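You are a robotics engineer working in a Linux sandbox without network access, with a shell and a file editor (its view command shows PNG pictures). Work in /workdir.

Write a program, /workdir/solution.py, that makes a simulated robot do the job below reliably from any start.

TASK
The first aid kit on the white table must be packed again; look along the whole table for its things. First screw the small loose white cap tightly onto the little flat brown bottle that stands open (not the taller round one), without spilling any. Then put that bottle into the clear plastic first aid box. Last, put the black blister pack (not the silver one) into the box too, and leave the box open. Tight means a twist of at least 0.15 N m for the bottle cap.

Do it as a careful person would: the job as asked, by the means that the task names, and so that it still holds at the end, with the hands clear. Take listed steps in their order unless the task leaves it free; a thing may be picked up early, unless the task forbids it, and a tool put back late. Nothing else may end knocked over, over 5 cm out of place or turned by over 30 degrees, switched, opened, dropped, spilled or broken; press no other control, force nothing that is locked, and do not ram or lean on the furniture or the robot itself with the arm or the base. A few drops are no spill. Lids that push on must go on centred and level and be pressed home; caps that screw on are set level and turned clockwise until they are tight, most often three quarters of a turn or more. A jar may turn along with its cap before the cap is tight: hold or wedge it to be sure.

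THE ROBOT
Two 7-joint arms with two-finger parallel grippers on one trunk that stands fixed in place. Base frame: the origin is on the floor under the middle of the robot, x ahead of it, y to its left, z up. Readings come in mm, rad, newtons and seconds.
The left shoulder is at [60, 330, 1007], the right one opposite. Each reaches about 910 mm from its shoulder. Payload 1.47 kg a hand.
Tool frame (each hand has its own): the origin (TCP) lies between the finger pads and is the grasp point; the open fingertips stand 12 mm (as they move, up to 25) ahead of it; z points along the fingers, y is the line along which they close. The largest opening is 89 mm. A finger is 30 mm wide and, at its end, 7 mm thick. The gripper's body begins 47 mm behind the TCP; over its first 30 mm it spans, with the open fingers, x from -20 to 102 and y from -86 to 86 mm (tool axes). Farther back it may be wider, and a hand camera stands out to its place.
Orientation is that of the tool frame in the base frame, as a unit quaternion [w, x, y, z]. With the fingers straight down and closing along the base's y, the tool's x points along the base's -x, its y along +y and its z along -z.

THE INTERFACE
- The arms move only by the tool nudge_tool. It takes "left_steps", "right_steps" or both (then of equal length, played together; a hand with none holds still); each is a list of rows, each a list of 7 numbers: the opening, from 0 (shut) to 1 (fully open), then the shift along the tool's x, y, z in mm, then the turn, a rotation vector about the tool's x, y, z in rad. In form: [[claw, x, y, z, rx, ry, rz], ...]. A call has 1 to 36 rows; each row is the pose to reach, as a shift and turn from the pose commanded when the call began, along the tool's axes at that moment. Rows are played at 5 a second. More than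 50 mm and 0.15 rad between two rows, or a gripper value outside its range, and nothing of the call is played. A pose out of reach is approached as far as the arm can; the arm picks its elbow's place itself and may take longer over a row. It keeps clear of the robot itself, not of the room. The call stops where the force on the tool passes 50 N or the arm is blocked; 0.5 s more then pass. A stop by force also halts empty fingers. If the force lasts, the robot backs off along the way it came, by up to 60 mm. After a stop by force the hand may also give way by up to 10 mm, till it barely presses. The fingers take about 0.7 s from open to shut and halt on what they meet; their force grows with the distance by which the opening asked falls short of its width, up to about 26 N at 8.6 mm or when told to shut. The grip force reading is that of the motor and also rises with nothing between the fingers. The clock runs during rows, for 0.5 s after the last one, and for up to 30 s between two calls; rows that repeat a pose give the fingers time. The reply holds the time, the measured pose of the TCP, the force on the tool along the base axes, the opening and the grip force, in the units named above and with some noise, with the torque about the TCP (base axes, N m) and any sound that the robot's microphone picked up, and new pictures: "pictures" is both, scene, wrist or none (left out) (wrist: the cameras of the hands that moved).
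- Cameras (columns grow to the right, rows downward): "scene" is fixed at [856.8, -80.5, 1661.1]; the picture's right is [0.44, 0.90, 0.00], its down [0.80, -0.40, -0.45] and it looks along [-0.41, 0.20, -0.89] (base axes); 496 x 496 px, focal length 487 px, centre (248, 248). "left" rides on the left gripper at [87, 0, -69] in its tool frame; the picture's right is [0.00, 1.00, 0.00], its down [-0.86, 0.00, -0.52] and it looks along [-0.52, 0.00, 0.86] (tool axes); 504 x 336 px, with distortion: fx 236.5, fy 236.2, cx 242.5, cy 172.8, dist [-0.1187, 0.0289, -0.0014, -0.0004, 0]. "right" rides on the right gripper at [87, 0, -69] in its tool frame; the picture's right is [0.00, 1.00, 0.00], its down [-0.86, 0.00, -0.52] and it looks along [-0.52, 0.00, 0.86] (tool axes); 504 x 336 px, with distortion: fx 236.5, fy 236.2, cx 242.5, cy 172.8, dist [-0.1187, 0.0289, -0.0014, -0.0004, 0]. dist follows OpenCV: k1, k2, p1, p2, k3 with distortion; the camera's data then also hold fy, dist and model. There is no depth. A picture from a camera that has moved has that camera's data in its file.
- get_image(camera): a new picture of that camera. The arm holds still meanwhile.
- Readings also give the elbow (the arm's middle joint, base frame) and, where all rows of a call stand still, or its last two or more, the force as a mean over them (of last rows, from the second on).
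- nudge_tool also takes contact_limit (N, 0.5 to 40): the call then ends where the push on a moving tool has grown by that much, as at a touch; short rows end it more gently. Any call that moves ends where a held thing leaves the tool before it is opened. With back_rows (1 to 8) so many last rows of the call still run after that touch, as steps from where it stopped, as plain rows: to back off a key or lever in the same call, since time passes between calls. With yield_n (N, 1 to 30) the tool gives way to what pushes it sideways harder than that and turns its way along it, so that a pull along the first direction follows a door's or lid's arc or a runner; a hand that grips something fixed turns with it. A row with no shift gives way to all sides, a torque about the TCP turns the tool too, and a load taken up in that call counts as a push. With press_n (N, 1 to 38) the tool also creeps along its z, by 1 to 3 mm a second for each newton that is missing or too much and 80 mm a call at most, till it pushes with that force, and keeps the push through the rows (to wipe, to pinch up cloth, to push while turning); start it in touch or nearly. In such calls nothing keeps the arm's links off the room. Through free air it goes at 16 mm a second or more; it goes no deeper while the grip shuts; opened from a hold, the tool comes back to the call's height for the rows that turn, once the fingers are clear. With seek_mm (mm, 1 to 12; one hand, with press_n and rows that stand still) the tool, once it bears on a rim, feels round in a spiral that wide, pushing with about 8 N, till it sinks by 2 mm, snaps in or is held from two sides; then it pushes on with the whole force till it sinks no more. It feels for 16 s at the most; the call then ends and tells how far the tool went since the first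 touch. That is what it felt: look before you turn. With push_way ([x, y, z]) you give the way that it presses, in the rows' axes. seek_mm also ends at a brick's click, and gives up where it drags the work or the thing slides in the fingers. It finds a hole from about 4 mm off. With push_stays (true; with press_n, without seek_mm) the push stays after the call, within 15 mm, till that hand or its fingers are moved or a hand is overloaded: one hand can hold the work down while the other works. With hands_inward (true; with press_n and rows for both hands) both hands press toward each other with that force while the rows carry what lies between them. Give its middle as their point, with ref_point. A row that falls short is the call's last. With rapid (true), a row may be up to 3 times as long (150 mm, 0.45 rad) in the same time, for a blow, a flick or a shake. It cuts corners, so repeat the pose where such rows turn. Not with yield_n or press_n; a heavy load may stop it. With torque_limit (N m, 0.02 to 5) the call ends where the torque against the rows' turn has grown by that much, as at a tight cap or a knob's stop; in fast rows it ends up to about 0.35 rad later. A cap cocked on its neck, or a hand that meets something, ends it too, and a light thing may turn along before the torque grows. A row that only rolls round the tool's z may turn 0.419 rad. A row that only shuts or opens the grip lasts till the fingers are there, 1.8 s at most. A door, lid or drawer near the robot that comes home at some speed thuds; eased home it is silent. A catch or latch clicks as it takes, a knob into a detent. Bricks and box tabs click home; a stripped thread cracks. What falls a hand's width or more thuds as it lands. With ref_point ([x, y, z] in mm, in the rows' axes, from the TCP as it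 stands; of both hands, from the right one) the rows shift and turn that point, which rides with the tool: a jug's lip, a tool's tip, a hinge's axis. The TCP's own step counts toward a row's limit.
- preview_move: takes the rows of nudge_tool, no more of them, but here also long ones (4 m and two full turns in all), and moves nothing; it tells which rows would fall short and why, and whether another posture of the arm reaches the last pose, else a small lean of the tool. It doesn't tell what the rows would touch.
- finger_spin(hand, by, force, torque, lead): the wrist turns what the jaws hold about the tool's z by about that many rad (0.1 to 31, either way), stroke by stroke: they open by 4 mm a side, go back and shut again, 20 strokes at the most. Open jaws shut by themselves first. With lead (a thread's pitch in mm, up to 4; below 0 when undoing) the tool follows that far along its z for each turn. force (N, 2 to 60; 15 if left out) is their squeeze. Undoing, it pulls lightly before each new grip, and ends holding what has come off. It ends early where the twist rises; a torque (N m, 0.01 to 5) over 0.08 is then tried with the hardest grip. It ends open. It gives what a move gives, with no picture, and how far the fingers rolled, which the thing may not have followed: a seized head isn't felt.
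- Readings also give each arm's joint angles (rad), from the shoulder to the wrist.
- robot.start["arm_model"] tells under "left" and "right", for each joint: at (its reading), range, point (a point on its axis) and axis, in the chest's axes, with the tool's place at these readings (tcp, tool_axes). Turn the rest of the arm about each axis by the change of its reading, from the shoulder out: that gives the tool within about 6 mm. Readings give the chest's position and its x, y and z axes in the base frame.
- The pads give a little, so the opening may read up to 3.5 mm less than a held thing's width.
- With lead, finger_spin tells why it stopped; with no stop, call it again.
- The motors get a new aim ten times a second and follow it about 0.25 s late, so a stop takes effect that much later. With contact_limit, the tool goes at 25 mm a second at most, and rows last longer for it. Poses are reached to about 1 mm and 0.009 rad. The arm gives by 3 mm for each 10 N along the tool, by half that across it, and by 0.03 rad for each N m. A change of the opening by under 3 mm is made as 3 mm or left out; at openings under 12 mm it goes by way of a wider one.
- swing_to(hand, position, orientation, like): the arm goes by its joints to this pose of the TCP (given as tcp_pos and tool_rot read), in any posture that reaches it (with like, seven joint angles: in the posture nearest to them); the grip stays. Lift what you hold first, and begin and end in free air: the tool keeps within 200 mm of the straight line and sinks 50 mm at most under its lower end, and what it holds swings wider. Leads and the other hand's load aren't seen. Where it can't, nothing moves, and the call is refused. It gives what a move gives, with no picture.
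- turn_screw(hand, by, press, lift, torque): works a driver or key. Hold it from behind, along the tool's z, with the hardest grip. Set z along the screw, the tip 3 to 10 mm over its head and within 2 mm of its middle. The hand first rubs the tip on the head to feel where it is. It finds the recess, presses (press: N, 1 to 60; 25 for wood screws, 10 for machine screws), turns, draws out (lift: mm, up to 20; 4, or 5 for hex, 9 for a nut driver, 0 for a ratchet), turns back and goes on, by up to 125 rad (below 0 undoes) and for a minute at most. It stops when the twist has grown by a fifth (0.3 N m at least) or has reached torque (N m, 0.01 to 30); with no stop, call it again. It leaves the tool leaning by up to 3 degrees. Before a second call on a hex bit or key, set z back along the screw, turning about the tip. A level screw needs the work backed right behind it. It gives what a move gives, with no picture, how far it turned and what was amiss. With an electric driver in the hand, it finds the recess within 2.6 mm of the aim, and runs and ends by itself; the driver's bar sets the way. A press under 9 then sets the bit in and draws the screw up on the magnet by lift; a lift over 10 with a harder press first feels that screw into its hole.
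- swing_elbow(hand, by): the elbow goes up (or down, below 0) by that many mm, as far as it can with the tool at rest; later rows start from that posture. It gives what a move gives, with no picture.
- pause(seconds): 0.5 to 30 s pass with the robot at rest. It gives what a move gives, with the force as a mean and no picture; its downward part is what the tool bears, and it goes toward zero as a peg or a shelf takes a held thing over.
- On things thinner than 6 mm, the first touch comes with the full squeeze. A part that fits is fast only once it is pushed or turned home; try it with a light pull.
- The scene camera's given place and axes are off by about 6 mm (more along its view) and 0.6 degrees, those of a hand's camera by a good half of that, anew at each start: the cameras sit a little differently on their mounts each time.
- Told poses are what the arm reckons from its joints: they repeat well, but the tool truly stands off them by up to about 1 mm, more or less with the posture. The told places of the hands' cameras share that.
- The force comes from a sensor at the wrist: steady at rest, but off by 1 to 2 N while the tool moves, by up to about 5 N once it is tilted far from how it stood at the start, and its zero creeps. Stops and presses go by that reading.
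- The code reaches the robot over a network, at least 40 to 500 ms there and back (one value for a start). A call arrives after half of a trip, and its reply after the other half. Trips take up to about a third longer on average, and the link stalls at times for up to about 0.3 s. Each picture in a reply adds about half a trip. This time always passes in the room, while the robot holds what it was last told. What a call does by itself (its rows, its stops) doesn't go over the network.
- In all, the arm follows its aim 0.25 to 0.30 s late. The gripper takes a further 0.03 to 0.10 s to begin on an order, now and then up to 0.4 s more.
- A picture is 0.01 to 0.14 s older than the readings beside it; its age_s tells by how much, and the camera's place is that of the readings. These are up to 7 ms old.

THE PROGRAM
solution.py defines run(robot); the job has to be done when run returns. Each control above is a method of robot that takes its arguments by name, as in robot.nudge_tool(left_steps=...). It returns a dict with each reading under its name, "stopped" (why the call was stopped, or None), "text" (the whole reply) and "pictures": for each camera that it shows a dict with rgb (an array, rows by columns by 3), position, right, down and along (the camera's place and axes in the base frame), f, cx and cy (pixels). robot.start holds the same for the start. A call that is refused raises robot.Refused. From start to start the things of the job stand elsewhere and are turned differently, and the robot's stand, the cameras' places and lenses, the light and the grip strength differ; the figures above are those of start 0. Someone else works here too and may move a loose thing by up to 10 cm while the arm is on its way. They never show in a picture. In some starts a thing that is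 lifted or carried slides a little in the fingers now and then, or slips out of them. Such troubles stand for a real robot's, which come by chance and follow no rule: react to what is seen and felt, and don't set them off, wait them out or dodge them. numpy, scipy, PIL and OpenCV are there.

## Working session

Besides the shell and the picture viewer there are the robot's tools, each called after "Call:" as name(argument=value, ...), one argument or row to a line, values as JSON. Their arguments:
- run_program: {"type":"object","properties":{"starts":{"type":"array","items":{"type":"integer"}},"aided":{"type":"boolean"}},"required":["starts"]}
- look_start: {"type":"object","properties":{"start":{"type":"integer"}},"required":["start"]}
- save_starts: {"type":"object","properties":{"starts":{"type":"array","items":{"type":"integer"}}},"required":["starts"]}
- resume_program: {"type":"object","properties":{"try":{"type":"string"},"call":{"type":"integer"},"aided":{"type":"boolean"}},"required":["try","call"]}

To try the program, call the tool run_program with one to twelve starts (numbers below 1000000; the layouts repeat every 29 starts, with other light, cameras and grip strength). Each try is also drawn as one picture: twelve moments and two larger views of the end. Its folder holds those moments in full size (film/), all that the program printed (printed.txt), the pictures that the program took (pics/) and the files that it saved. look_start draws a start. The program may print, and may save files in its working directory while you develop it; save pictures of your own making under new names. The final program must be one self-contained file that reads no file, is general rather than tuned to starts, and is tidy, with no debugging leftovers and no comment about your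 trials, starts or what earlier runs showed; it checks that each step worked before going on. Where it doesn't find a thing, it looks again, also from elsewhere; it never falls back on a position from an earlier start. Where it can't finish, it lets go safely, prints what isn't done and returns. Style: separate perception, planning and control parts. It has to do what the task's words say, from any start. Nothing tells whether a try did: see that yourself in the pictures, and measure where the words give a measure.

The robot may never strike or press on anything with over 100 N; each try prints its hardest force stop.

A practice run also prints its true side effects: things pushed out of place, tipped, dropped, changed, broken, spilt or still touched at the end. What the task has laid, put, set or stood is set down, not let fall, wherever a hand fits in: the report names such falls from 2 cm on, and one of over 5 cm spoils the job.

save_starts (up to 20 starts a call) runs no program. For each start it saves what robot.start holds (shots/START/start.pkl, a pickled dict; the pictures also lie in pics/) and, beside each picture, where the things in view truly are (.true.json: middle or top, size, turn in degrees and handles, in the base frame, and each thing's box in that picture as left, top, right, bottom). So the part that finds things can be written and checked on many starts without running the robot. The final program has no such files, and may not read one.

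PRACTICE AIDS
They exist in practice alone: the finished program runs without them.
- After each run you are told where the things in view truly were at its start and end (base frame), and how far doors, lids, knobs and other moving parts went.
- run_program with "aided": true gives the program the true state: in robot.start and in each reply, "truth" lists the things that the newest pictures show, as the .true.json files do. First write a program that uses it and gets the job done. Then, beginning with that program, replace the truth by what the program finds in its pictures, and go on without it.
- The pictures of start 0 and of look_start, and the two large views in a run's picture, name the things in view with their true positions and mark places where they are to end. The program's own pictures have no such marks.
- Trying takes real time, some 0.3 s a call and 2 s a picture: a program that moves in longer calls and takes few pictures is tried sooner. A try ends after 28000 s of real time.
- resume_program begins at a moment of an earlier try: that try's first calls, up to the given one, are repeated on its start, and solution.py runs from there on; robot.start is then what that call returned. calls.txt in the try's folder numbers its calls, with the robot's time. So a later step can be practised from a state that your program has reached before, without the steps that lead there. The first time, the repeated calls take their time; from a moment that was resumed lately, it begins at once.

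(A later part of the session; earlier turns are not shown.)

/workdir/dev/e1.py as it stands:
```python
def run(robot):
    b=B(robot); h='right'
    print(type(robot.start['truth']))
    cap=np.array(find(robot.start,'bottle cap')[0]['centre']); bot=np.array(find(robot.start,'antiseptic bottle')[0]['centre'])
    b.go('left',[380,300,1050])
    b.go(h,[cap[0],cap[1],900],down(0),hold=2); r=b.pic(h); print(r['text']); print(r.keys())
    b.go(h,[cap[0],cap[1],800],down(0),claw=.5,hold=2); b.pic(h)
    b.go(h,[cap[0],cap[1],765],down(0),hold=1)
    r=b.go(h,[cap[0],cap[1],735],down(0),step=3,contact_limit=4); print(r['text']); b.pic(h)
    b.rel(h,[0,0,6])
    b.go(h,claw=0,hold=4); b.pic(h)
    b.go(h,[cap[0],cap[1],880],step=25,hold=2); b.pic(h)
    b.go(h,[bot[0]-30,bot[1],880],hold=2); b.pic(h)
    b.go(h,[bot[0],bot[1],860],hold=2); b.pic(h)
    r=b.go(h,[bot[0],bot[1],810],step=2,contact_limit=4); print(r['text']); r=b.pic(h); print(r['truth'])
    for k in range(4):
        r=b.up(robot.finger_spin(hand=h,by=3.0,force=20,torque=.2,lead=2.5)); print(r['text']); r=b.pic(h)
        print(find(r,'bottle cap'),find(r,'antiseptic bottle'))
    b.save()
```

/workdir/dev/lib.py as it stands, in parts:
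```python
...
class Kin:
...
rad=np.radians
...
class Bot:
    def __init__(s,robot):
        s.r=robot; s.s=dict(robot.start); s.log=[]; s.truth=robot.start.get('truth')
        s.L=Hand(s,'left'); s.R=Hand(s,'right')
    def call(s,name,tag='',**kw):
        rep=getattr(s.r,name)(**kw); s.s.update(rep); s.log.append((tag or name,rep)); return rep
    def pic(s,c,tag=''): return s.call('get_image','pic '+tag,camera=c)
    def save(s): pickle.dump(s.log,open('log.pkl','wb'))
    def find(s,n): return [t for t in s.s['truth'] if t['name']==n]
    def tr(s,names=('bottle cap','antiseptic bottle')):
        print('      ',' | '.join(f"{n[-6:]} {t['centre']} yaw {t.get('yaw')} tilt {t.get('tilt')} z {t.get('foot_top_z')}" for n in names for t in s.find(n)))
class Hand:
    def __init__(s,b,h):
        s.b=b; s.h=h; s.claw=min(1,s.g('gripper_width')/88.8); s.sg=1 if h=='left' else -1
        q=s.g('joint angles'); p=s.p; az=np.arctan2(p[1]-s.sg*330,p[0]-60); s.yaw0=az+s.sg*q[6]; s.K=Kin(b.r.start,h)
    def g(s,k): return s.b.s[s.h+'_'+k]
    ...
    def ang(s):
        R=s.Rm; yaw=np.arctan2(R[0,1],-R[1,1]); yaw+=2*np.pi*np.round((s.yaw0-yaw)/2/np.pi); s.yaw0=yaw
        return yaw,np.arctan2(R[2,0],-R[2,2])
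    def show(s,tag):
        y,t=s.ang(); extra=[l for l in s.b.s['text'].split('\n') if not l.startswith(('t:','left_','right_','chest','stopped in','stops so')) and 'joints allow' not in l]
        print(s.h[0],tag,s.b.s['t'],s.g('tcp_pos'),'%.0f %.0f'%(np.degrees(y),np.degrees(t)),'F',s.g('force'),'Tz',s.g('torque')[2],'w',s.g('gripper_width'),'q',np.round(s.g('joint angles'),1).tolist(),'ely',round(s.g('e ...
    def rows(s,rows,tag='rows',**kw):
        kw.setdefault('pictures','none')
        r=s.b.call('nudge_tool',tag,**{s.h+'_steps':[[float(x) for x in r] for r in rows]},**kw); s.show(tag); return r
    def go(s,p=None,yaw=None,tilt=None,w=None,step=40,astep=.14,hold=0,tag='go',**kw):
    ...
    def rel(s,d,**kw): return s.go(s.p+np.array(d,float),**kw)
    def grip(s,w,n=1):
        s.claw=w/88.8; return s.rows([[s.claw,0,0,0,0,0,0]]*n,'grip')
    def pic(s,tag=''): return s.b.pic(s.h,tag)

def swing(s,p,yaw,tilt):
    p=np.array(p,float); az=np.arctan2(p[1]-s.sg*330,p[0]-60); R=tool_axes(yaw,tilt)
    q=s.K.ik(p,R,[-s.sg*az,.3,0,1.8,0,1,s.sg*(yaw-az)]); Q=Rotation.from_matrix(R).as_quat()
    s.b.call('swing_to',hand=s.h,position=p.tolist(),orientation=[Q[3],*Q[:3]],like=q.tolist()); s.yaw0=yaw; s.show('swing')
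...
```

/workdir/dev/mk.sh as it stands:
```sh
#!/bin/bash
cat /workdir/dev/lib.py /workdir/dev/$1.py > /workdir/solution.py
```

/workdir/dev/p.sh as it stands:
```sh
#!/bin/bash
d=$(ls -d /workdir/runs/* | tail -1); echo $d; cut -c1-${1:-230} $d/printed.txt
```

View /workdir/v/a.png

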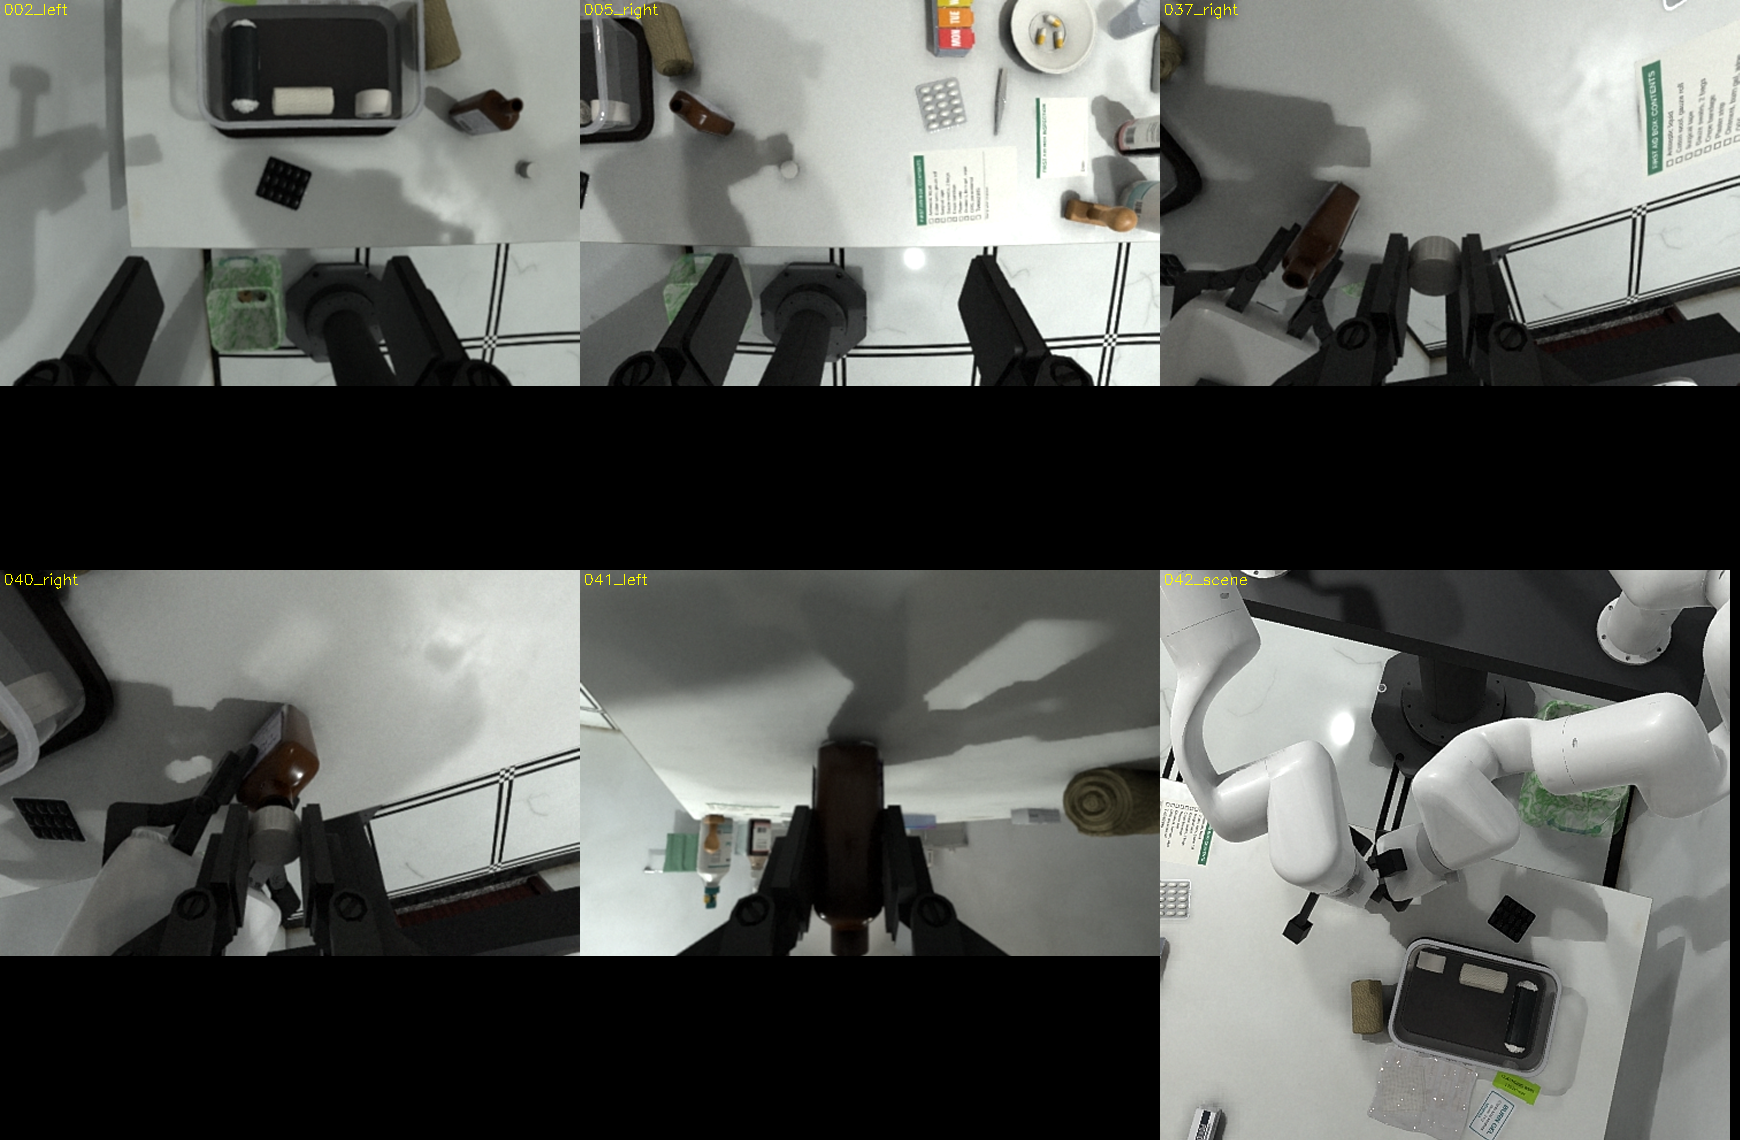

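```bash
cd /workdir; cat > dev/e5.py <<'E'
def run(robot):
    global ARM
    b=Bot(robot); L,R=b.L,b.R; L.claw=0; R.claw=0
    bot=np.array([597.,-12]); Y=rad(-20)
    R.go([bot[0]+1.5,bot[1]+1.5,849],Y,0,hold=1)
    R.rel([0,0,-20],step=1,contact_limit=3,tag='touch'); b.tr()
    r=R.rows([[0,0,0,0,0,0,0]]*3,'seek',press_n=6,seek_mm=4); b.tr(); print(r['text'][-400:])
    for k in range(8):
        for j in range(3):
            r=R.rows([[0,0,0,0,0,0,.1*i] for i in range(1,7)],'turn',press_n=4,torque_limit=.2); b.tr(); print('   left Tz',L.g('torque'))
            if r['stopped']: break
        if r['stopped']: break
        R.grip(34); R.go(None,Y); R.grip(0); b.tr()
    print(r['text'])
    b.call('pause',seconds=1); R.show('pause'); print(L.g('torque'))
    R.grip(34); b.tr(); print(L.g('torque'))
    b.save()
E
python3 - <<'E'
s=open('/workdir/dev/lib.py').read()
s=s.replace("s.K=Kin(b.r.start,h)","s.K=Kin(b.r.start,h) if 'arm_model' in b.r.start else None")
s=s.replace("s.s=dict(robot.start);","s.s=dict(robot.start); s.s.update(robot.pause(seconds=.5) if 'left_tcp_pos' not in s.s else {});")
open('/workdir/dev/lib.py','w').write(s)
E
dev/mk.sh e5
```

```text
(no output)
```

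Call:
resume_program(
  try="008_start6",
  call=32,
  aided=true,
)

```text
start 6: the program ran to its end; ended at 117 s after 30 calls; force stops 0; side effects: antiseptic bottle is still touched; picture: runs/009_start6/film.png
truly, at the start (base frame, mm): antiseptic bottle middle [679.0, -9.0, 773.0], turned 52.0 degrees; first aid box middle [736.0, 211.0, 770.0], turned 1.0 degrees; blister pack middle [591.0, 240.0, 732.0], turned 69.0 degrees; bottle cap middle [610.0, -110.0, 737.0], turned 0.0 degrees; contents list middle [585.0, -345.0, 731.0], its own corners [[538.0, -422.0, 730.0], [643.0, -415.0, 730.0], [632.0, -268.0, 730.0], [528.0, -275.0, 731.0]], 100% lying open; blister pack middle [695.0, -310.0, 732.0], turned 14.0 degrees
truly, at the end (base frame, mm): antiseptic bottle middle [597.0, -11.0, 774.0], turned 119.0 degrees; first aid box middle [736.0, 211.0, 770.0], turned 1.0 degrees; blister pack middle [591.0, 240.0, 732.0], turned 69.0 degrees; bottle cap middle [597.0, -11.0, 813.0], turned 0.0 degrees; surgical tape roll middle [689.0, 130.0, 757.0], turned 90.0 degrees; crepe bandage middle [780.0, 48.0, 750.0]; gauze bandage middle [694.0, 217.0, 751.0]; first aid lid middle [736.0, 210.0, 736.0], turned -179.0 degrees; cotton wool roll middle [737.0, 288.0, 753.0]; blister pack middle [695.0, -310.0, 732.0], turned 14.0 degrees; plaster strip middle [868.0, 172.0, 731.0], its own corners [[825.0, 106.0, 731.0], [911.0, 106.0, 731.0], [911.0, 238.0, 731.0], [825.0, 238.0, 730.0]], 100% lying open; gauze swab middle [893.0, 136.0, 732.0], its own corners [[868.0, 93.0, 734.0], [936.0, 112.0, 731.0], [917.0, 179.0, 732.0], [850.0, 160.0, 732.0]], 100% lying open; clear plastic bag middle [893.0, 168.0, 732.0]; contents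 list middle [585.0, -345.0, 731.0], its own corners [[538.0, -422.0, 730.0], [643.0, -415.0, 730.0], [632.0, -268.0, 730.0], [528.0, -275.0, 731.0]], 100% lying open; Monday lid middle [772.0, -322.0, 754.0], turned to -0.0 degrees (shut 0.0, open 125.0); Tuesday lid middle [798.0, -321.0, 754.0], turned to -0.0 degrees (shut 0.0, open 125.0)
truly, parts that move: Monday lid turns from 0 (shut) to 125 (open) degrees: -0 at the start, -0 to -0 on the way, -0 at the end; tweezer arm turns from 0 (shut) to 2 (open) degrees: -0 at the start, -0 to -0 on the way, -0 at the end; Tuesday lid turns from 0 (shut) to 125 (open) degrees: -0 at the start, -0 to -0 on the way, -0 at the end; Wednesday lid turns from 0 (shut) to 125 (open) degrees: -0 at the start, -0 to -0 on the way, -0 at the end; Thursday lid turns from 0 (shut) to 125 (open) degrees: -0 at the start, -0 to -0 on the way, -0 at the end
z [0.14, -0.14, 0.01]
r turn 106.8 [596.7, -10.2, 828.2] -123 0 F [-1.7, -2.2, 5.0] Tz 0.09 w 22.7 q [0.7, 0.7, -0.2, 1.5, 0.1, 1.0, 2.6] ely -197 
       le cap [597.0, -11.0, 813.0] yaw -1.0 tilt 0 z [806.0, 820.0] | bottle [597.0, -11.0, 774.0] yaw 119.0 tilt 0 z [730.0, 817.0]
   left Tz [0.21, 0.16, 0.09]
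r grip 108.3 [597.6, -10.1, 828.1] -123 -0 F [0.6, -1.2, 0.5] Tz 0.0 w 33.9 q [0.7, 0.7, -0.2, 1.5, 0.1, 1.0, 2.6] ely -197 
r go 111.8 [596.7, -9.7, 826.1] -21 0 F [-0.1, -0.1, -0.2] Tz 0.0 w 33.9 q [0.4, 0.7, 0.1, 1.5, -0.1, 1.0, 1.0] ely -228 
r grip 113.0 [596.9, -9.8, 827.4] -21 0 F [-0.2, 0.3, 2.0] Tz -0.01 w 22.7 q [0.4, 0.7, 0.1, 1.5, -0.1, 1.0, 1.0] ely -229 
       le cap [597.0, -11.0, 813.0] yaw 0.0 tilt 0 z [806.0, 820.0] | bottle [597.0, -11.0, 774.0] yaw 120.0 tilt 0 z [730.0, 817.0]
r turn 114.2 [597.3, -10.3, 827.6] -25 1 F [0.7, 0.4, 0.4] Tz -0.22 w 22.4 q [0.4, 0.7, 0.1, 1.5, -0.1, 1.0, 1.0] ely -228 stopped in row 3 (right hand): the torque grew by the amount asked; the commanded pose is 
       le cap [597.0, -11.0, 813.0] yaw 1.0 tilt 0 z [806.0, 820.0] | bottle [597.0, -11.0, 774.0] yaw 120.0 tilt 0 z [730.0, 817.0]
   left Tz [0.14, 0.01, 0.28]
t: 114.2
left_tcp_pos: [585.1, 11.1, 782.2]
left_tool_rot: [0.332, 0.461, 0.801, -0.192]
left_force: [-1.2, -0.4, 1.2]
left_torque: [0.14, 0.01, 0.28]
left_gripper_width: 28.0
left_gripper_force: 20.8
left_joint angles: [-0.347, 0.925, 1.052, 2.0, 1.182, -0.23, 1.065]
left_elbow: [309.8, 372.0, 1163.1]
right_tcp_pos: [597.3, -10.3, 827.6]
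right_tool_rot: [0.003, 0.977, -0.213, 0.004]
right_force: [0.7, 0.4, 0.4]
right_torque: [0.01, -0.04, -0.22]
right_gripper_width: 22.4
right_gripper_force: 20.3
right_joint angles: [0.449, 0.67, 0.117, 1.504, -0.099, 0.969, 1.026]
right_elbow: [257.9, -228.0, 1204.0]
right joints allow a turn about the tool's z of: [2.443, -4.538]
chest position: [-0.3, 0.2, 1006.8]
chest axes: [[1.0, 0.0, 0.0], [0.0, 1.0, 0.0], [0.0, 0.0, 1.0]]
stopped in row 3 (right hand): the torque grew by the amount asked; the commanded pose is now the measured one
r pause 115.9 [597.4, -10.0, 827.6] -25 1 F [1.3, 0.3, 0.0] Tz -0.2 w 22.4 q [0.4, 0.7, 0.1, 1.5, -0.1, 1.0, 1.0] ely -228 
[0.16, -0.01, 0.25]
r grip 117.1 [597.2, -9.9, 827.5] -24 0 F [0.0, 0.1, -0.1] Tz -0.01 w 33.6 q [0.4, 0.7, 0.1, 1.5, -0.1, 1.0, 1.0] ely -228 
       le cap [597.0, -11.0, 813.0] yaw 0.0 tilt 0 z [806.0, 820.0] | bottle [597.0, -11.0, 774.0] yaw 119.0 tilt 0 z [730.0, 817.0]
[0.11, -0.07, 0.15]
```

```bash
cd /workdir; dev/p.sh 200 | head -50
```

```text
/workdir/runs/009_start6
r go 52.9 [598.9, -10.0, 848.7] -20 -0 F [0.1, 0.3, 0.1] Tz -0.01 w 22.7 q [0.3, 0.7, 0.3, 1.5, -0.2, 1.0, 1.0] ely -245 
r touch 55.3 [599.0, -10.3, 844.0] -20 -0 F [-0.1, 0.3, 0.8] Tz -0.01 w 22.7 q [0.3, 0.7, 0.3, 1.5, -0.2, 1.0, 1.0] ely -244 stopped in row 8 (right hand): the force on the tool changed by as much as 
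       le cap [599.0, -11.0, 824.0] yaw 0.0 tilt 0 z [817.0, 831.0] | bottle [597.0, -12.0, 774.0] yaw 120.0 tilt 0 z [730.0, 817.0]
r seek 62.7 [596.5, -9.8, 836.1] -20 0 F [0.5, -0.6, 0.6] Tz -0.03 w 22.7 q [0.3, 0.7, 0.3, 1.5, -0.2, 1.0, 1.0] ely -242 stopped in row 3 (right hand): it sank and bears again, or is held from two si
       le cap [597.0, -11.0, 816.0] yaw 1.0 tilt 0 z [809.0, 823.0] | bottle [597.0, -11.0, 774.0] yaw 120.0 tilt 0 z [730.0, 817.0]
.005, 1.0]
right_elbow: [264.7, -241.9, 1203.8]
right joints allow a turn about the tool's z of: [2.443, -4.363]
the right tool went since the first touch: [-2.7, -0.1, -7.8]
chest position: [-0.3, 0.2, 1006.8]
chest axes: [[1.0, 0.0, 0.0], [0.0, 1.0, 0.0], [0.0, 0.0, 1.0]]
stopped in row 3 (right hand): it sank and bears again, or is held from two sides; the commanded pose is now the measured one
r turn 64.6 [596.8, -9.5, 835.7] -54 0 F [-0.9, -1.0, 4.2] Tz 0.01 w 22.7 q [0.4, 0.7, 0.1, 1.5, -0.1, 1.0, 1.5] ely -230 
       le cap [597.0, -11.0, 816.0] yaw -34.0 tilt 0 z [809.0, 823.0] | bottle [598.0, -11.0, 774.0] yaw 120.0 tilt 0 z [730.0, 817.0]
   left Tz [0.15, -0.06, 0.12]
r turn 66.6 [596.9, -9.5, 835.3] -89 0 F [-1.7, -0.6, 4.1] Tz 0.01 w 22.7 q [0.5, 0.7, 0.0, 1.5, -0.0, 1.0, 2.1] ely -218 
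       le cap [597.0, -10.0, 816.0] yaw -68.0 tilt 0 z [809.0, 823.0] | bottle [597.0, -11.0, 774.0] yaw 120.0 tilt 0 z [730.0, 817.0]
   left Tz [0.15, 0.01, 0.12]
r turn 68.6 [596.7, -9.6, 835.0] -123 0 F [-1.4, -0.4, 3.6] Tz 0.14 w 22.7 q [0.6, 0.7, -0.1, 1.5, 0.1, 1.0, 2.6] ely -207 
       le cap [597.0, -11.0, 815.0] yaw -102.0 tilt 0 z [808.0, 823.0] | bottle [597.0, -11.0, 774.0] yaw 120.0 tilt 0 z [730.0, 817.0]
   left Tz [0.16, 0.06, 0.06]
r grip 70.2 [596.2, -9.7, 834.9] -123 0 F [-0.2, 0.0, -0.1] Tz 0.01 w 33.9 q [0.6, 0.7, -0.1, 1.5, 0.1, 1.0, 2.6] ely -207 
r go 73.6 [596.6, -9.9, 833.3] -20 0 F [-0.2, -0.2, 0.1] Tz 0.0 w 33.9 q [0.4, 0.7, 0.2, 1.5, -0.2, 1.0, 1.0] ely -238 
r grip 74.7 [596.8, -10.1, 833.3] -20 0 F [-0.2, 0.0, 0.1] Tz -0.01 w 22.7 q [0.4, 0.7, 0.2, 1.5, -0.2, 1.0, 1.0] ely -238 
       le cap [597.0, -11.0, 815.0] yaw -102.0 tilt 0 z [808.0, 822.0] | bottle [597.0, -11.0, 774.0] yaw 120.0 tilt 0 z [730.0, 817.0]
r turn 76.7 [597.1, -9.7, 832.9] -55 0 F [-2.3, -1.0, 4.2] Tz 0.01 w 22.7 q [0.5, 0.7, 0.1, 1.5, -0.1, 1.0, 1.5] ely -226 
       le cap [598.0, -10.0, 815.0] yaw -136.0 tilt 0 z [808.0, 822.0] | bottle [598.0, -10.0, 774.0] yaw 120.0 tilt 0 z [730.0, 817.0]
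   left Tz [0.14, 0.0, 0.13]
r turn 78.7 [596.9, -10.0, 832.4] -89 0 F [-3.1, -1.4, 4.8] Tz 0.01 w 22.7 q [0.6, 0.7, -0.0, 1.5, 0.0, 1.0, 2.1] ely -214 
       le cap [597.0, -11.0, 815.0] yaw -171.0 tilt 0 z [808.0, 822.0] | bottle [597.0, -11.0, 774.0] yaw 120.0 tilt 0 z [730.0, 817.0]
   left Tz [0.1, 0.02, 0.16]
r turn 80.7 [596.9, -10.0, 832.1] -123 -0 F [-2.1, -1.4, 4.1] Tz 0.03 w 22.7 q [0.6, 0.7, -0.1, 1.5, 0.1, 1.0, 2.6] ely -203 
       le cap [598.0, -11.0, 814.0] yaw 155.0 tilt 1 z [807.0, 822.0] | bottle [598.0, -11.0, 774.0] yaw 120.0 tilt 0 z [730.0, 817.0]
   left Tz [0.06, -0.03, 0.12]
r grip 82.3 [596.7, -10.3, 832.0] -123 0 F [0.2, -0.2, -0.1] Tz -0.01 w 33.9 q [0.6, 0.7, -0.1, 1.5, 0.1, 1.0, 2.6] ely -203 
r go 85.7 [596.7, -9.8, 829.5] -20 0 F [-0.1, 0.0, -0.1] Tz 0.0 w 33.9 q [0.4, 0.7, 0.2, 1.5, -0.1, 1.0, 1.0] ely -235 
r grip 86.8 [596.9, -9.9, 829.8] -20 0 F [-0.3, -0.3, -0.1] Tz -0.01 w 22.7 q [0.4, 0.7, 0.2, 1.5, -0.1, 1.0, 1.0] ely -235 
       le cap [597.0, -11.0, 815.0] yaw 155.0 tilt 0 z [807.0, 822.0] | bottle [597.0, -11.0, 774.0] yaw 120.0 tilt 0 z [730.0, 817.0]
r turn 88.8 [596.9, -9.8, 829.4] -54 0 F [-1.0, -1.0, 2.6] Tz 0.01 w 22.7 q [0.5, 0.7, 0.1, 1.5, -0.1, 1.0, 1.5] ely -223 
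       le cap [598.0, -11.0, 814.0] yaw 121.0 tilt 0 z [807.0, 821.0] | bottle [598.0, -11.0, 774.0] yaw 120.0 tilt 0 z [730.0, 817.0]
   left Tz [0.05, -0.05, 0.12]
r turn 90.8 [597.2, -9.6, 829.0] -89 0 F [-2.5, -1.6, 5.8] Tz 0.01 w 22.7 q [0.6, 0.7, -0.0, 1.5, 0.0, 1.0, 2.1] ely -211 
       le cap [598.0, -11.0, 814.0] yaw 87.0 tilt 0 z [807.0, 821.0] | bottle [598.0, -11.0, 774.0] yaw 120.0 tilt 0 z [730.0, 817.0]
   left Tz [-0.01, -0.08, 0.11]
r turn 92.8 [596.8, -9.8, 828.6] -123 0 F [-0.2, 0.5, 1.4] Tz -0.02 w 22.7 q [0.7, 0.7, -0.2, 1.5, 0.1, 1.0, 2.6] ely -199 
       le cap [598.0, -11.0, 814.0] yaw 52.0 tilt 0 z [807.0, 821.0] | bottle [598.0, -11.0, 774.0] yaw 120.0 tilt 0 z [730.0, 817.0]
   left Tz [0.21, -0.08, 0.09]
r grip 94.6 [596.8, -10.2, 828.8] -123 -0 F [0.2, 0.0, 0.3] Tz -0.01 w 33.9 q [0.7, 0.7, -0.2, 1.5, 0.1, 1.0, 2.6] ely -199 
r go 98.0 [596.6, -9.7, 826.7] -20 0 F [0.0, 0.2, -0.1] Tz -0.01 w 33.9 q [0.4, 0.7, 0.2, 1.5, -0.1, 1.0, 1.0] ely -231 
```

```bash
cd /workdir; dev/p.sh 150 | sed -n 51,62p
```

```text
r grip 99.2 [596.7, -10.1, 827.4] -20 0 F [0.0, 0.2, 2.0] Tz 0.0 w 22.7 q [0.4, 0.7, 0.2, 1.5, -0.1, 1.0, 1.0] ely -232 
       le cap [598.0, -11.0, 814.0] yaw 53.0 tilt 0 z [807.0, 821.0] | bottle [597.0, -11.0, 774.0] yaw 120.0 tilt 0 z [730.0, 817.0]
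r turn 101.6 [596.7, -10.1, 827.1] -54 0 F [-1.2, -0.6, 4.1] Tz 0.13 w 22.7 q [0.5, 0.7, 0.0, 1.5, -0.0, 1.0, 1.5] ely -220 
       le cap [597.0, -11.0, 813.0] yaw 18.0 tilt 0 z [806.0, 820.0] | bottle [597.0, -11.0, 774.0] yaw 120.0 tilt 0 z [730.0, 817.0]
   left Tz [0.13, -0.06, 0.06]
r turn 104.4 [596.5, -10.3, 826.9] -89 0 F [-1.1, -0.4, 4.1] Tz 0.21 w 22.7 q [0.6, 0.7, -0.1, 1.5, 0.1, 1.0, 2.1] ely -208 
       le cap [597.0, -11.0, 813.0] yaw -1.0 tilt 0 z [806.0, 820.0] | bottle [597.0, -11.0, 774.0] yaw 120.0 tilt 0 z [730.0, 817.0]
   left Tz [0.14, -0.14, 0.01]
r turn 106.8 [596.7, -10.2, 828.2] -123 0 F [-1.7, -2.2, 5.0] Tz 0.09 w 22.7 q [0.7, 0.7, -0.2, 1.5, 0.1, 1.0, 2.6] ely -197 
       le cap [597.0, -11.0, 813.0] yaw -1.0 tilt 0 z [806.0, 820.0] | bottle [597.0, -11.0, 774.0] yaw 119.0 tilt 0 z [730.0, 817.0]
   left Tz [0.21, 0.16, 0.09]
r grip 108.3 [597.6, -10.1, 828.1] -123 -0 F [0.6, -1.2, 0.5] Tz 0.0 w 33.9 q [0.7, 0.7, -0.2, 1.5, 0.1, 1.0, 2.6] ely -197 
```

```bash
cd /workdir; cat > dev/e6.py <<'E'
def run(robot):
    b=Bot(robot); L,R=b.L,b.R; L.claw=0; R.claw=0
    bot=np.array([597.,-12]); Y=rad(20)
    R.go([bot[0]-1.5,bot[1]+2.5,849],Y,0,hold=1)
    R.rel([0,0,-20],step=1,contact_limit=3,tag='touch')
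    r=R.rows([[0,0,0,0,0,0,0]]*3,'seek',press_n=6,seek_mm=4); b.tr()
    seat=R.p; done=0
    def brief(tag):
        c=b.find('bottle cap')[0]; print(tag,R.g('tcp_pos'),'yaw %.1f'%np.degrees(R.ang()[0]),'F',R.g('force'),'Tz',R.g('torque')[2],'LTz',L.g('torque')[2],'cap',c['yaw'],c['foot_top_z'],'w',R.g('gripper_width'),R.g('gripper_force'),(b.s['stopped'] or '')[:60])
    show=R.show; R.show=brief
    for k in range(3):
        a=rad(105); n=12
        R.rows([[0,0,0,3/6.283*a*i/n,0,0,a*i/n] for i in range(1,n+1)],'turn',torque_limit=.1); done+=a
        R.grip(34); R.go(seat-[0,0,3*done/6.283],Y,0,hold=1); R.grip(0)
    for k in range(24):
        R.rows([[0,0,0,.035,0,0,.07]]*3,'step')
    R.grip(34); R.go(seat-[0,0,3],Y,0,hold=1)
    for T in(.15,.2,.3):
        r=b.call('finger_spin',hand='right',by=1.0,force=30,torque=T,lead=3); brief('spin'); print([l for l in r['text'].split('\n')[-5:]])
    b.save()
E
dev/mk.sh e6
```

```text
(no output)
```

Call:
resume_program(
  try="008_start6",
  call=32,
  aided=true,
)

```text
start 6: the program ran to its end; ended at 135 s after 44 calls; force stops 0; side effects: antiseptic bottle is still touched; picture: runs/010_start6/film.png
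truly, at the start (base frame, mm): antiseptic bottle middle [679.0, -9.0, 773.0], turned 52.0 degrees; first aid box middle [736.0, 211.0, 770.0], turned 1.0 degrees; blister pack middle [591.0, 240.0, 732.0], turned 69.0 degrees; bottle cap middle [610.0, -110.0, 737.0], turned 0.0 degrees; contents list middle [585.0, -345.0, 731.0], its own corners [[538.0, -422.0, 730.0], [643.0, -415.0, 730.0], [632.0, -268.0, 730.0], [528.0, -275.0, 731.0]], 100% lying open; blister pack middle [695.0, -310.0, 732.0], turned 14.0 degrees
truly, at the end (base frame, mm): antiseptic bottle middle [597.0, -14.0, 774.0], turned 120.0 degrees; first aid box middle [736.0, 211.0, 770.0], turned 1.0 degrees; blister pack middle [591.0, 240.0, 732.0], turned 69.0 degrees; bottle cap middle [695.0, 55.0, 742.0], turned -7.0 degrees; surgical tape roll middle [689.0, 130.0, 757.0], turned 90.0 degrees; crepe bandage middle [780.0, 48.0, 750.0]; gauze bandage middle [694.0, 217.0, 751.0]; first aid lid middle [736.0, 210.0, 736.0], turned -179.0 degrees; cotton wool roll middle [737.0, 288.0, 753.0]; blister pack middle [695.0, -310.0, 732.0], turned 14.0 degrees; plaster strip middle [868.0, 172.0, 731.0], its own corners [[825.0, 106.0, 731.0], [911.0, 106.0, 731.0], [911.0, 238.0, 731.0], [825.0, 238.0, 730.0]], 100% lying open; gauze swab middle [893.0, 136.0, 732.0], its own corners [[868.0, 93.0, 734.0], [936.0, 112.0, 731.0], [917.0, 179.0, 732.0], [850.0, 160.0, 732.0]], 100% lying open; clear plastic bag middle [893.0, 168.0, 732.0]; contents list middle [585.0, -345.0, 731.0], its own corners [[538.0, -422.0, 730.0], [643.0, -415.0, 730.0], [632.0, -268.0, 730.0], [528.0, -275.0, 731.0]], 100% lying open; wipe sachet middle [844.0, 307.0, 732.0]; pill box middle [850.0, -318.0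, 741.0], turned 2.0 degrees
 F [-0.1, 0.1, -0.2] Tz -0.01 LTz 0.1 cap -7.0 [725.0, 758.0] w 0.0 16.8 
step [604.8, -9.5, 842.1] yaw -36.1 F [-0.1, -0.1, -0.1] Tz -0.01 LTz 0.12 cap -7.0 [725.0, 758.0] w 0.0 17.0 
step [604.7, -9.3, 842.1] yaw -40.0 F [-0.2, 0.1, -0.3] Tz -0.01 LTz 0.13 cap -7.0 [725.0, 758.0] w 0.0 17.0 
step [604.7, -9.6, 842.1] yaw -44.0 F [0.0, -0.1, -0.2] Tz -0.01 LTz 0.13 cap -7.0 [725.0, 758.0] w 0.0 16.4 
step [604.5, -9.2, 842.1] yaw -48.0 F [-0.1, 0.0, -0.2] Tz -0.01 LTz 0.12 cap -7.0 [725.0, 758.0] w 0.0 17.1 
step [604.6, -9.2, 842.0] yaw -52.1 F [-0.1, -0.1, 0.0] Tz -0.01 LTz 0.13 cap -7.0 [725.0, 758.0] w 0.0 16.8 
step [604.6, -9.1, 842.0] yaw -56.0 F [0.1, -0.1, -0.1] Tz -0.01 LTz 0.15 cap -7.0 [725.0, 758.0] w 0.0 17.0 
step [604.6, -9.1, 842.0] yaw -59.7 F [-0.1, 0.1, -0.3] Tz -0.01 LTz 0.12 cap -7.0 [725.0, 758.0] w 0.0 16.9 
step [604.4, -9.3, 842.0] yaw -64.2 F [-0.2, -0.1, 0.0] Tz -0.01 LTz 0.12 cap -7.0 [725.0, 758.0] w 0.0 16.7 
step [604.4, -9.2, 842.1] yaw -68.1 F [-0.1, 0.1, 0.0] Tz -0.01 LTz 0.12 cap -7.0 [725.0, 758.0] w 0.0 16.4 
step [604.4, -9.3, 842.1] yaw -72.0 F [0.1, -0.1, 0.0] Tz -0.01 LTz 0.12 cap -7.0 [725.0, 758.0] w 0.0 16.9 
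step [604.5, -8.8, 842.1] yaw -76.4 F [-0.1, 0.1, -0.4] Tz -0.01 LTz 0.14 cap -7.0 [725.0, 758.0] w 0.0 16.9 
grip [604.5, -8.8, 842.1] yaw -76.4 F [-0.1, 0.2, -0.4] Tz -0.01 LTz 0.13 cap -7.0 [725.0, 758.0] w 33.9 0.0 
go [606.6, -9.5, 843.2] yaw 20.1 F [4.8, 2.3, 0.2] Tz -0.24 LTz 0.25 cap -7.0 [725.0, 758.0] w 33.9 0.0 
spin [606.1, -9.0, 842.1] yaw 19.8 F [0.6, 0.4, 0.3] Tz -0.05 LTz 0.14 cap -7.0 [725.0, 758.0] w 0.0 16.5 the jaws are shut, and hold nothing
['chest position: [-0.3, 0.2, 1006.8]', 'chest axes: [[1.0, 0.0, 0.0], [0.0, 1.0, 0.0], [0.0, 0.0, 1.0]]', 'fingers rolled: 0.0', 'strokes: 0', 'stopped: the jaws are shut, and hold nothing']
spin [606.0, -9.0, 842.1] yaw 19.8 F [0.6, 0.4, 0.2] Tz -0.05 LTz 0.12 cap -7.0 [725.0, 758.0] w 0.0 16.4 the jaws are shut, and hold nothing
['chest position: [-0.3, 0.2, 1006.8]', 'chest axes: [[1.0, 0.0, 0.0], [0.0, 1.0, 0.0], [0.0, 0.0, 1.0]]', 'fingers rolled: 0.0', 'strokes: 0', 'stopped: the jaws are shut, and hold nothing']
spin [606.0, -9.0, 842.1] yaw 19.8 F [0.5, 0.3, 0.2] Tz -0.05 LTz 0.12 cap -7.0 [725.0, 758.0] w 0.0 16.6 the jaws are shut, and hold nothing
['chest position: [-0.3, 0.2, 1006.8]', 'chest axes: [[1.0, 0.0, 0.0], [0.0, 1.0, 0.0], [0.0, 0.0, 1.0]]', 'fingers rolled: 0.0', 'strokes: 0', 'stopped: the jaws are shut, and hold nothing']
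```

```bash
cd /workdir; dev/p.sh 170 | head -28
```

```text
/workdir/runs/010_start6
r go 53.9 [600.8, -10.3, 853.2] 19 -0 F [9.0, 2.7, 3.5] Tz -0.54 w 22.7 q [0.2, 0.7, 0.4, 1.5, -0.3, 1.1, 0.4] ely -257 
r touch 55.7 [602.0, -9.4, 852.2] 19 -0 F [1.1, -0.4, 0.8] Tz -0.07 w 22.7 q [0.2, 0.7, 0.4, 1.4, -0.3, 1.1, 0.4] ely -256 stopped in row 5 (right hand): the force on the
r seek 59.5 [604.7, -9.4, 845.1] 19 -0 F [1.4, 0.4, 1.1] Tz -0.08 w 22.7 q [0.2, 0.7, 0.4, 1.4, -0.2, 1.0, 0.3] ely -257 stopped in row 3 (right hand): it sank and bears 
       le cap [605.0, -9.0, 825.0] yaw 39.0 tilt 2 z [817.0, 833.0] | bottle [597.0, -14.0, 774.0] yaw 120.0 tilt 1 z [730.0, 818.0]
turn [604.4, -8.5, 844.6] yaw -86.5 F [0.1, 0.2, 1.7] Tz 0.0 LTz 0.09 cap -66.0 [817.0, 832.0] w 22.7 20.9 
grip [604.3, -8.6, 844.4] yaw -86.3 F [0.0, 0.2, 0.1] Tz 0.0 LTz 0.11 cap 173.0 [726.0, 757.0] w 33.9 0.0 
go [607.3, -10.0, 844.8] yaw 20.0 F [3.9, 1.1, 0.5] Tz -0.2 LTz 0.22 cap -7.0 [725.0, 758.0] w 33.9 0.2 
grip [605.1, -9.2, 844.4] yaw 19.8 F [1.3, 1.5, 0.5] Tz -0.11 LTz 0.15 cap -7.0 [725.0, 758.0] w 0.0 17.1 
turn [605.0, -9.7, 842.7] yaw -85.1 F [-0.1, -0.2, 0.2] Tz -0.01 LTz 0.1 cap -7.0 [725.0, 758.0] w 0.0 17.1 
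grip [604.8, -9.4, 843.0] yaw -85.1 F [0.0, -0.1, 0.1] Tz -0.01 LTz 0.11 cap -7.0 [725.0, 758.0] w 33.9 0.0 
go [606.6, -9.8, 844.5] yaw 20.0 F [4.2, 1.7, 0.6] Tz -0.21 LTz 0.21 cap -7.0 [725.0, 758.0] w 33.9 0.4 
grip [605.2, -9.8, 843.8] yaw 19.8 F [2.1, 1.5, -0.4] Tz -0.13 LTz 0.14 cap -7.0 [725.0, 758.0] w 0.0 17.0 
turn [605.5, -10.3, 843.0] yaw -85.2 F [-0.1, -0.1, 0.2] Tz -0.01 LTz 0.1 cap -7.0 [725.0, 758.0] w 0.0 17.0 
grip [605.2, -9.9, 843.0] yaw -85.1 F [0.0, 0.0, 0.1] Tz 0.0 LTz 0.11 cap -7.0 [725.0, 758.0] w 33.9 0.1 
go [606.0, -9.9, 843.4] yaw 19.9 F [4.7, 2.0, -0.3] Tz -0.24 LTz 0.24 cap -7.0 [725.0, 758.0] w 33.9 0.4 
grip [605.0, -9.1, 842.2] yaw 19.9 F [1.6, 1.7, 0.8] Tz -0.1 LTz 0.13 cap -7.0 [725.0, 758.0] w 0.0 17.2 
step [604.5, -9.3, 842.1] yaw 16.1 F [-0.2, -0.2, 0.1] Tz -0.01 LTz 0.1 cap -7.0 [725.0, 758.0] w 0.0 16.9 
step [604.6, -9.3, 842.2] yaw 12.1 F [-0.2, -0.1, -0.1] Tz -0.01 LTz 0.11 cap -7.0 [725.0, 758.0] w 0.0 16.5 
step [604.6, -9.3, 842.2] yaw 8.0 F [-0.1, 0.0, -0.1] Tz 0.0 LTz 0.12 cap -7.0 [725.0, 758.0] w 0.0 16.4 
step [604.6, -9.4, 842.1] yaw 4.4 F [-0.1, 0.1, 0.2] Tz -0.01 LTz 0.12 cap -7.0 [725.0, 758.0] w 0.0 17.2 
step [604.6, -9.3, 842.1] yaw 0.3 F [-0.5, 0.2, -0.1] Tz 0.0 LTz 0.11 cap -7.0 [725.0, 758.0] w 0.0 17.2 
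step [604.6, -9.4, 842.1] yaw -3.7 F [-0.3, -0.3, -0.1] Tz -0.01 LTz 0.11 cap -7.0 [725.0, 758.0] w 0.0 17.3 
step [604.7, -9.4, 842.1] yaw -7.9 F [-0.1, 0.2, 0.1] Tz -0.02 LTz 0.11 cap -7.0 [725.0, 758.0] w 0.0 16.8 
step [604.7, -9.4, 842.1] yaw -12.0 F [0.0, 0.2, -0.1] Tz -0.01 LTz 0.11 cap -7.0 [725.0, 758.0] w 0.0 17.2 
step [604.7, -9.4, 842.1] yaw -15.7 F [-0.2, 0.1, -0.1] Tz -0.01 LTz 0.12 cap -7.0 [725.0, 758.0] w 0.0 17.0 
step [604.7, -9.5, 842.1] yaw -19.9 F [0.0, 0.2, -0.2] Tz -0.01 LTz 0.12 cap -7.0 [725.0, 758.0] w 0.0 16.9 
step [604.8, -9.5, 842.1] yaw -24.0 F [-0.2, 0.0, -0.1] Tz -0.01 LTz 0.12 cap -7.0 [725.0, 758.0] w 0.0 16.8 
```

```bash
cd /workdir; cat > dev/e7.py <<'E'
def run(robot):
    b=Bot(robot); L,R=b.L,b.R
    L.swing([560,150,950],0,0)
    R.swing([560,-250,1000],rad(0),0)
    R.go([560,-120,1000],rad(90),0); R.go([560,-110,1000],rad(90),rad(80)); R.go([560,-150,1000],rad(90),rad(105),hold=2)
    for y,w in((0,88.8),(90,88.8),(90,70),(90,28),(180-20,28)):
        L.go([560,150,950],rad(y),0,w=w,hold=4); R.pic()
    b.save()
E
dev/mk.sh e7
```

```text
(no output)
```

Call:
run_program(
  starts=[6],
)

```text
start 6: the program ran to its end; ended at 30 s after 15 calls; force stops 0; side effects: none; picture: runs/011_start6/film.png
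truly, at the start (base frame, mm): antiseptic bottle middle [679.0, -9.0, 773.0], turned 52.0 degrees; first aid box middle [736.0, 211.0, 770.0], turned 1.0 degrees; blister pack middle [591.0, 240.0, 732.0], turned 69.0 degrees; bottle cap middle [610.0, -110.0, 737.0], turned 0.0 degrees; contents list middle [585.0, -345.0, 731.0], its own corners [[538.0, -422.0, 730.0], [643.0, -415.0, 730.0], [632.0, -268.0, 730.0], [528.0, -275.0, 731.0]], 100% lying open; blister pack middle [695.0, -310.0, 732.0], turned 14.0 degrees
truly, at the end (base frame, mm): antiseptic bottle middle [679.0, -9.0, 773.0], turned 52.0 degrees; first aid box middle [736.0, 211.0, 770.0], turned 1.0 degrees; blister pack middle [591.0, 240.0, 732.0], turned 69.0 degrees; surgical tape roll middle [689.0, 130.0, 757.0], turned 90.0 degrees; gauze bandage middle [694.0, 217.0, 751.0]; bottle cap middle [610.0, -110.0, 737.0], turned 0.0 degrees; first aid lid middle [736.0, 210.0, 736.0], turned -179.0 degrees; cotton wool roll middle [737.0, 288.0, 753.0]; crepe bandage middle [780.0, 48.0, 750.0]; contents list middle [585.0, -345.0, 731.0], its own corners [[538.0, -422.0, 730.0], [643.0, -415.0, 730.0], [632.0, -268.0, 730.0], [528.0, -275.0, 731.0]], 100% lying open; blister pack middle [695.0, -310.0, 732.0], turned 14.0 degrees; Monday lid middle [772.0, -322.0, 754.0], turned to -0.0 degrees (shut 0.0, open 125.0); plaster strip middle [868.0, 172.0, 731.0], its own corners [[825.0, 106.0, 731.0], [911.0, 106.0, 731.0], [911.0, 238.0, 731.0], [825.0, 238.0, 730.0]], 100% lying open; Tuesday lid middle [798.0, -321.0, 754.0], turned to -0.0 degrees (shut 0.0, open 125.0); tweezer arm middle [707.0, -391.0, 735.0], turned to -0.0 degrees (shut 0.0, open 2.0); tweezers middle [700.0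, -390.0, 732.0], turned 84.0 degrees
truly, parts that move: Monday lid turns from 0 (shut) to 125 (open) degrees: -0 at the start, -0 to -0 on the way, -0 at the end; tweezer arm turns from 0 (shut) to 2 (open) degrees: -0 at the start, -0 to -0 on the way, -0 at the end; Tuesday lid turns from 0 (shut) to 125 (open) degrees: -0 at the start, -0 to -0 on the way, -0 at the end
l swing 4.0 [560.1, 150.4, 949.8] 0 -0 F [0.2, 0.3, -0.1] Tz 0.0 w 88.8 q [0.4, 0.2, -0.0, 1.8, 0.0, 1.1, 0.3] ely 290 
r swing 7.9 [560.4, -250.5, 1000.0] 0 -0 F [-0.2, 0.1, 0.2] Tz 0.0 w 88.8 q [0.2, 0.1, -0.0, 1.8, 0.0, 1.2, 0.2] ely -316 
r go 11.0 [560.1, -119.5, 999.8] 90 0 F [-0.1, 0.0, 0.2] Tz -0.01 w 88.8 q [0.2, 0.2, 0.2, 1.7, -0.0, 1.2, -1.1] ely -293 
r go 13.8 [559.5, -110.4, 1001.2] 90 80 F [-0.5, 0.7, 0.0] Tz -0.06 w 88.8 q [-0.2, 0.3, 0.2, 2.0, 1.4, 1.4, -2.3] ely -346 
r go 15.8 [561.1, -149.7, 999.7] 90 105 F [-0.7, 0.5, -0.1] Tz -0.09 w 88.8 q [-0.3, 0.6, 0.2, 2.0, 1.5, 1.8, -2.5] ely -384 
l go 17.6 [560.1, 149.3, 949.9] -0 -0 F [-0.1, -0.1, 0.0] Tz 0.0 w 88.8 q [0.4, 0.2, -0.0, 1.8, 0.0, 1.1, 0.3] ely 290 
l go 21.9 [559.5, 150.4, 950.1] 90 -0 F [0.0, 0.1, 0.2] Tz -0.01 w 88.8 q [0.5, 0.2, -0.2, 1.8, 0.0, 1.1, 1.9] ely 285 
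l go 24.0 [560.2, 149.7, 950.4] 90 0 F [0.0, 0.1, -0.1] Tz 0.0 w 70.0 q [0.5, 0.2, -0.2, 1.8, 0.0, 1.1, 1.9] ely 283 
l go 26.2 [560.4, 149.9, 949.3] 90 -0 F [0.2, -0.1, -0.1] Tz 0.0 w 28.3 q [0.5, 0.2, -0.2, 1.8, 0.0, 1.1, 1.9] ely 283 
l go 29.9 [559.5, 150.7, 950.4] 160 0 F [0.1, 0.0, 0.3] Tz 0.0 w 28.3 q [0.8, 0.2, -0.5, 1.8, 0.1, 1.1, 3.1] ely 268
```

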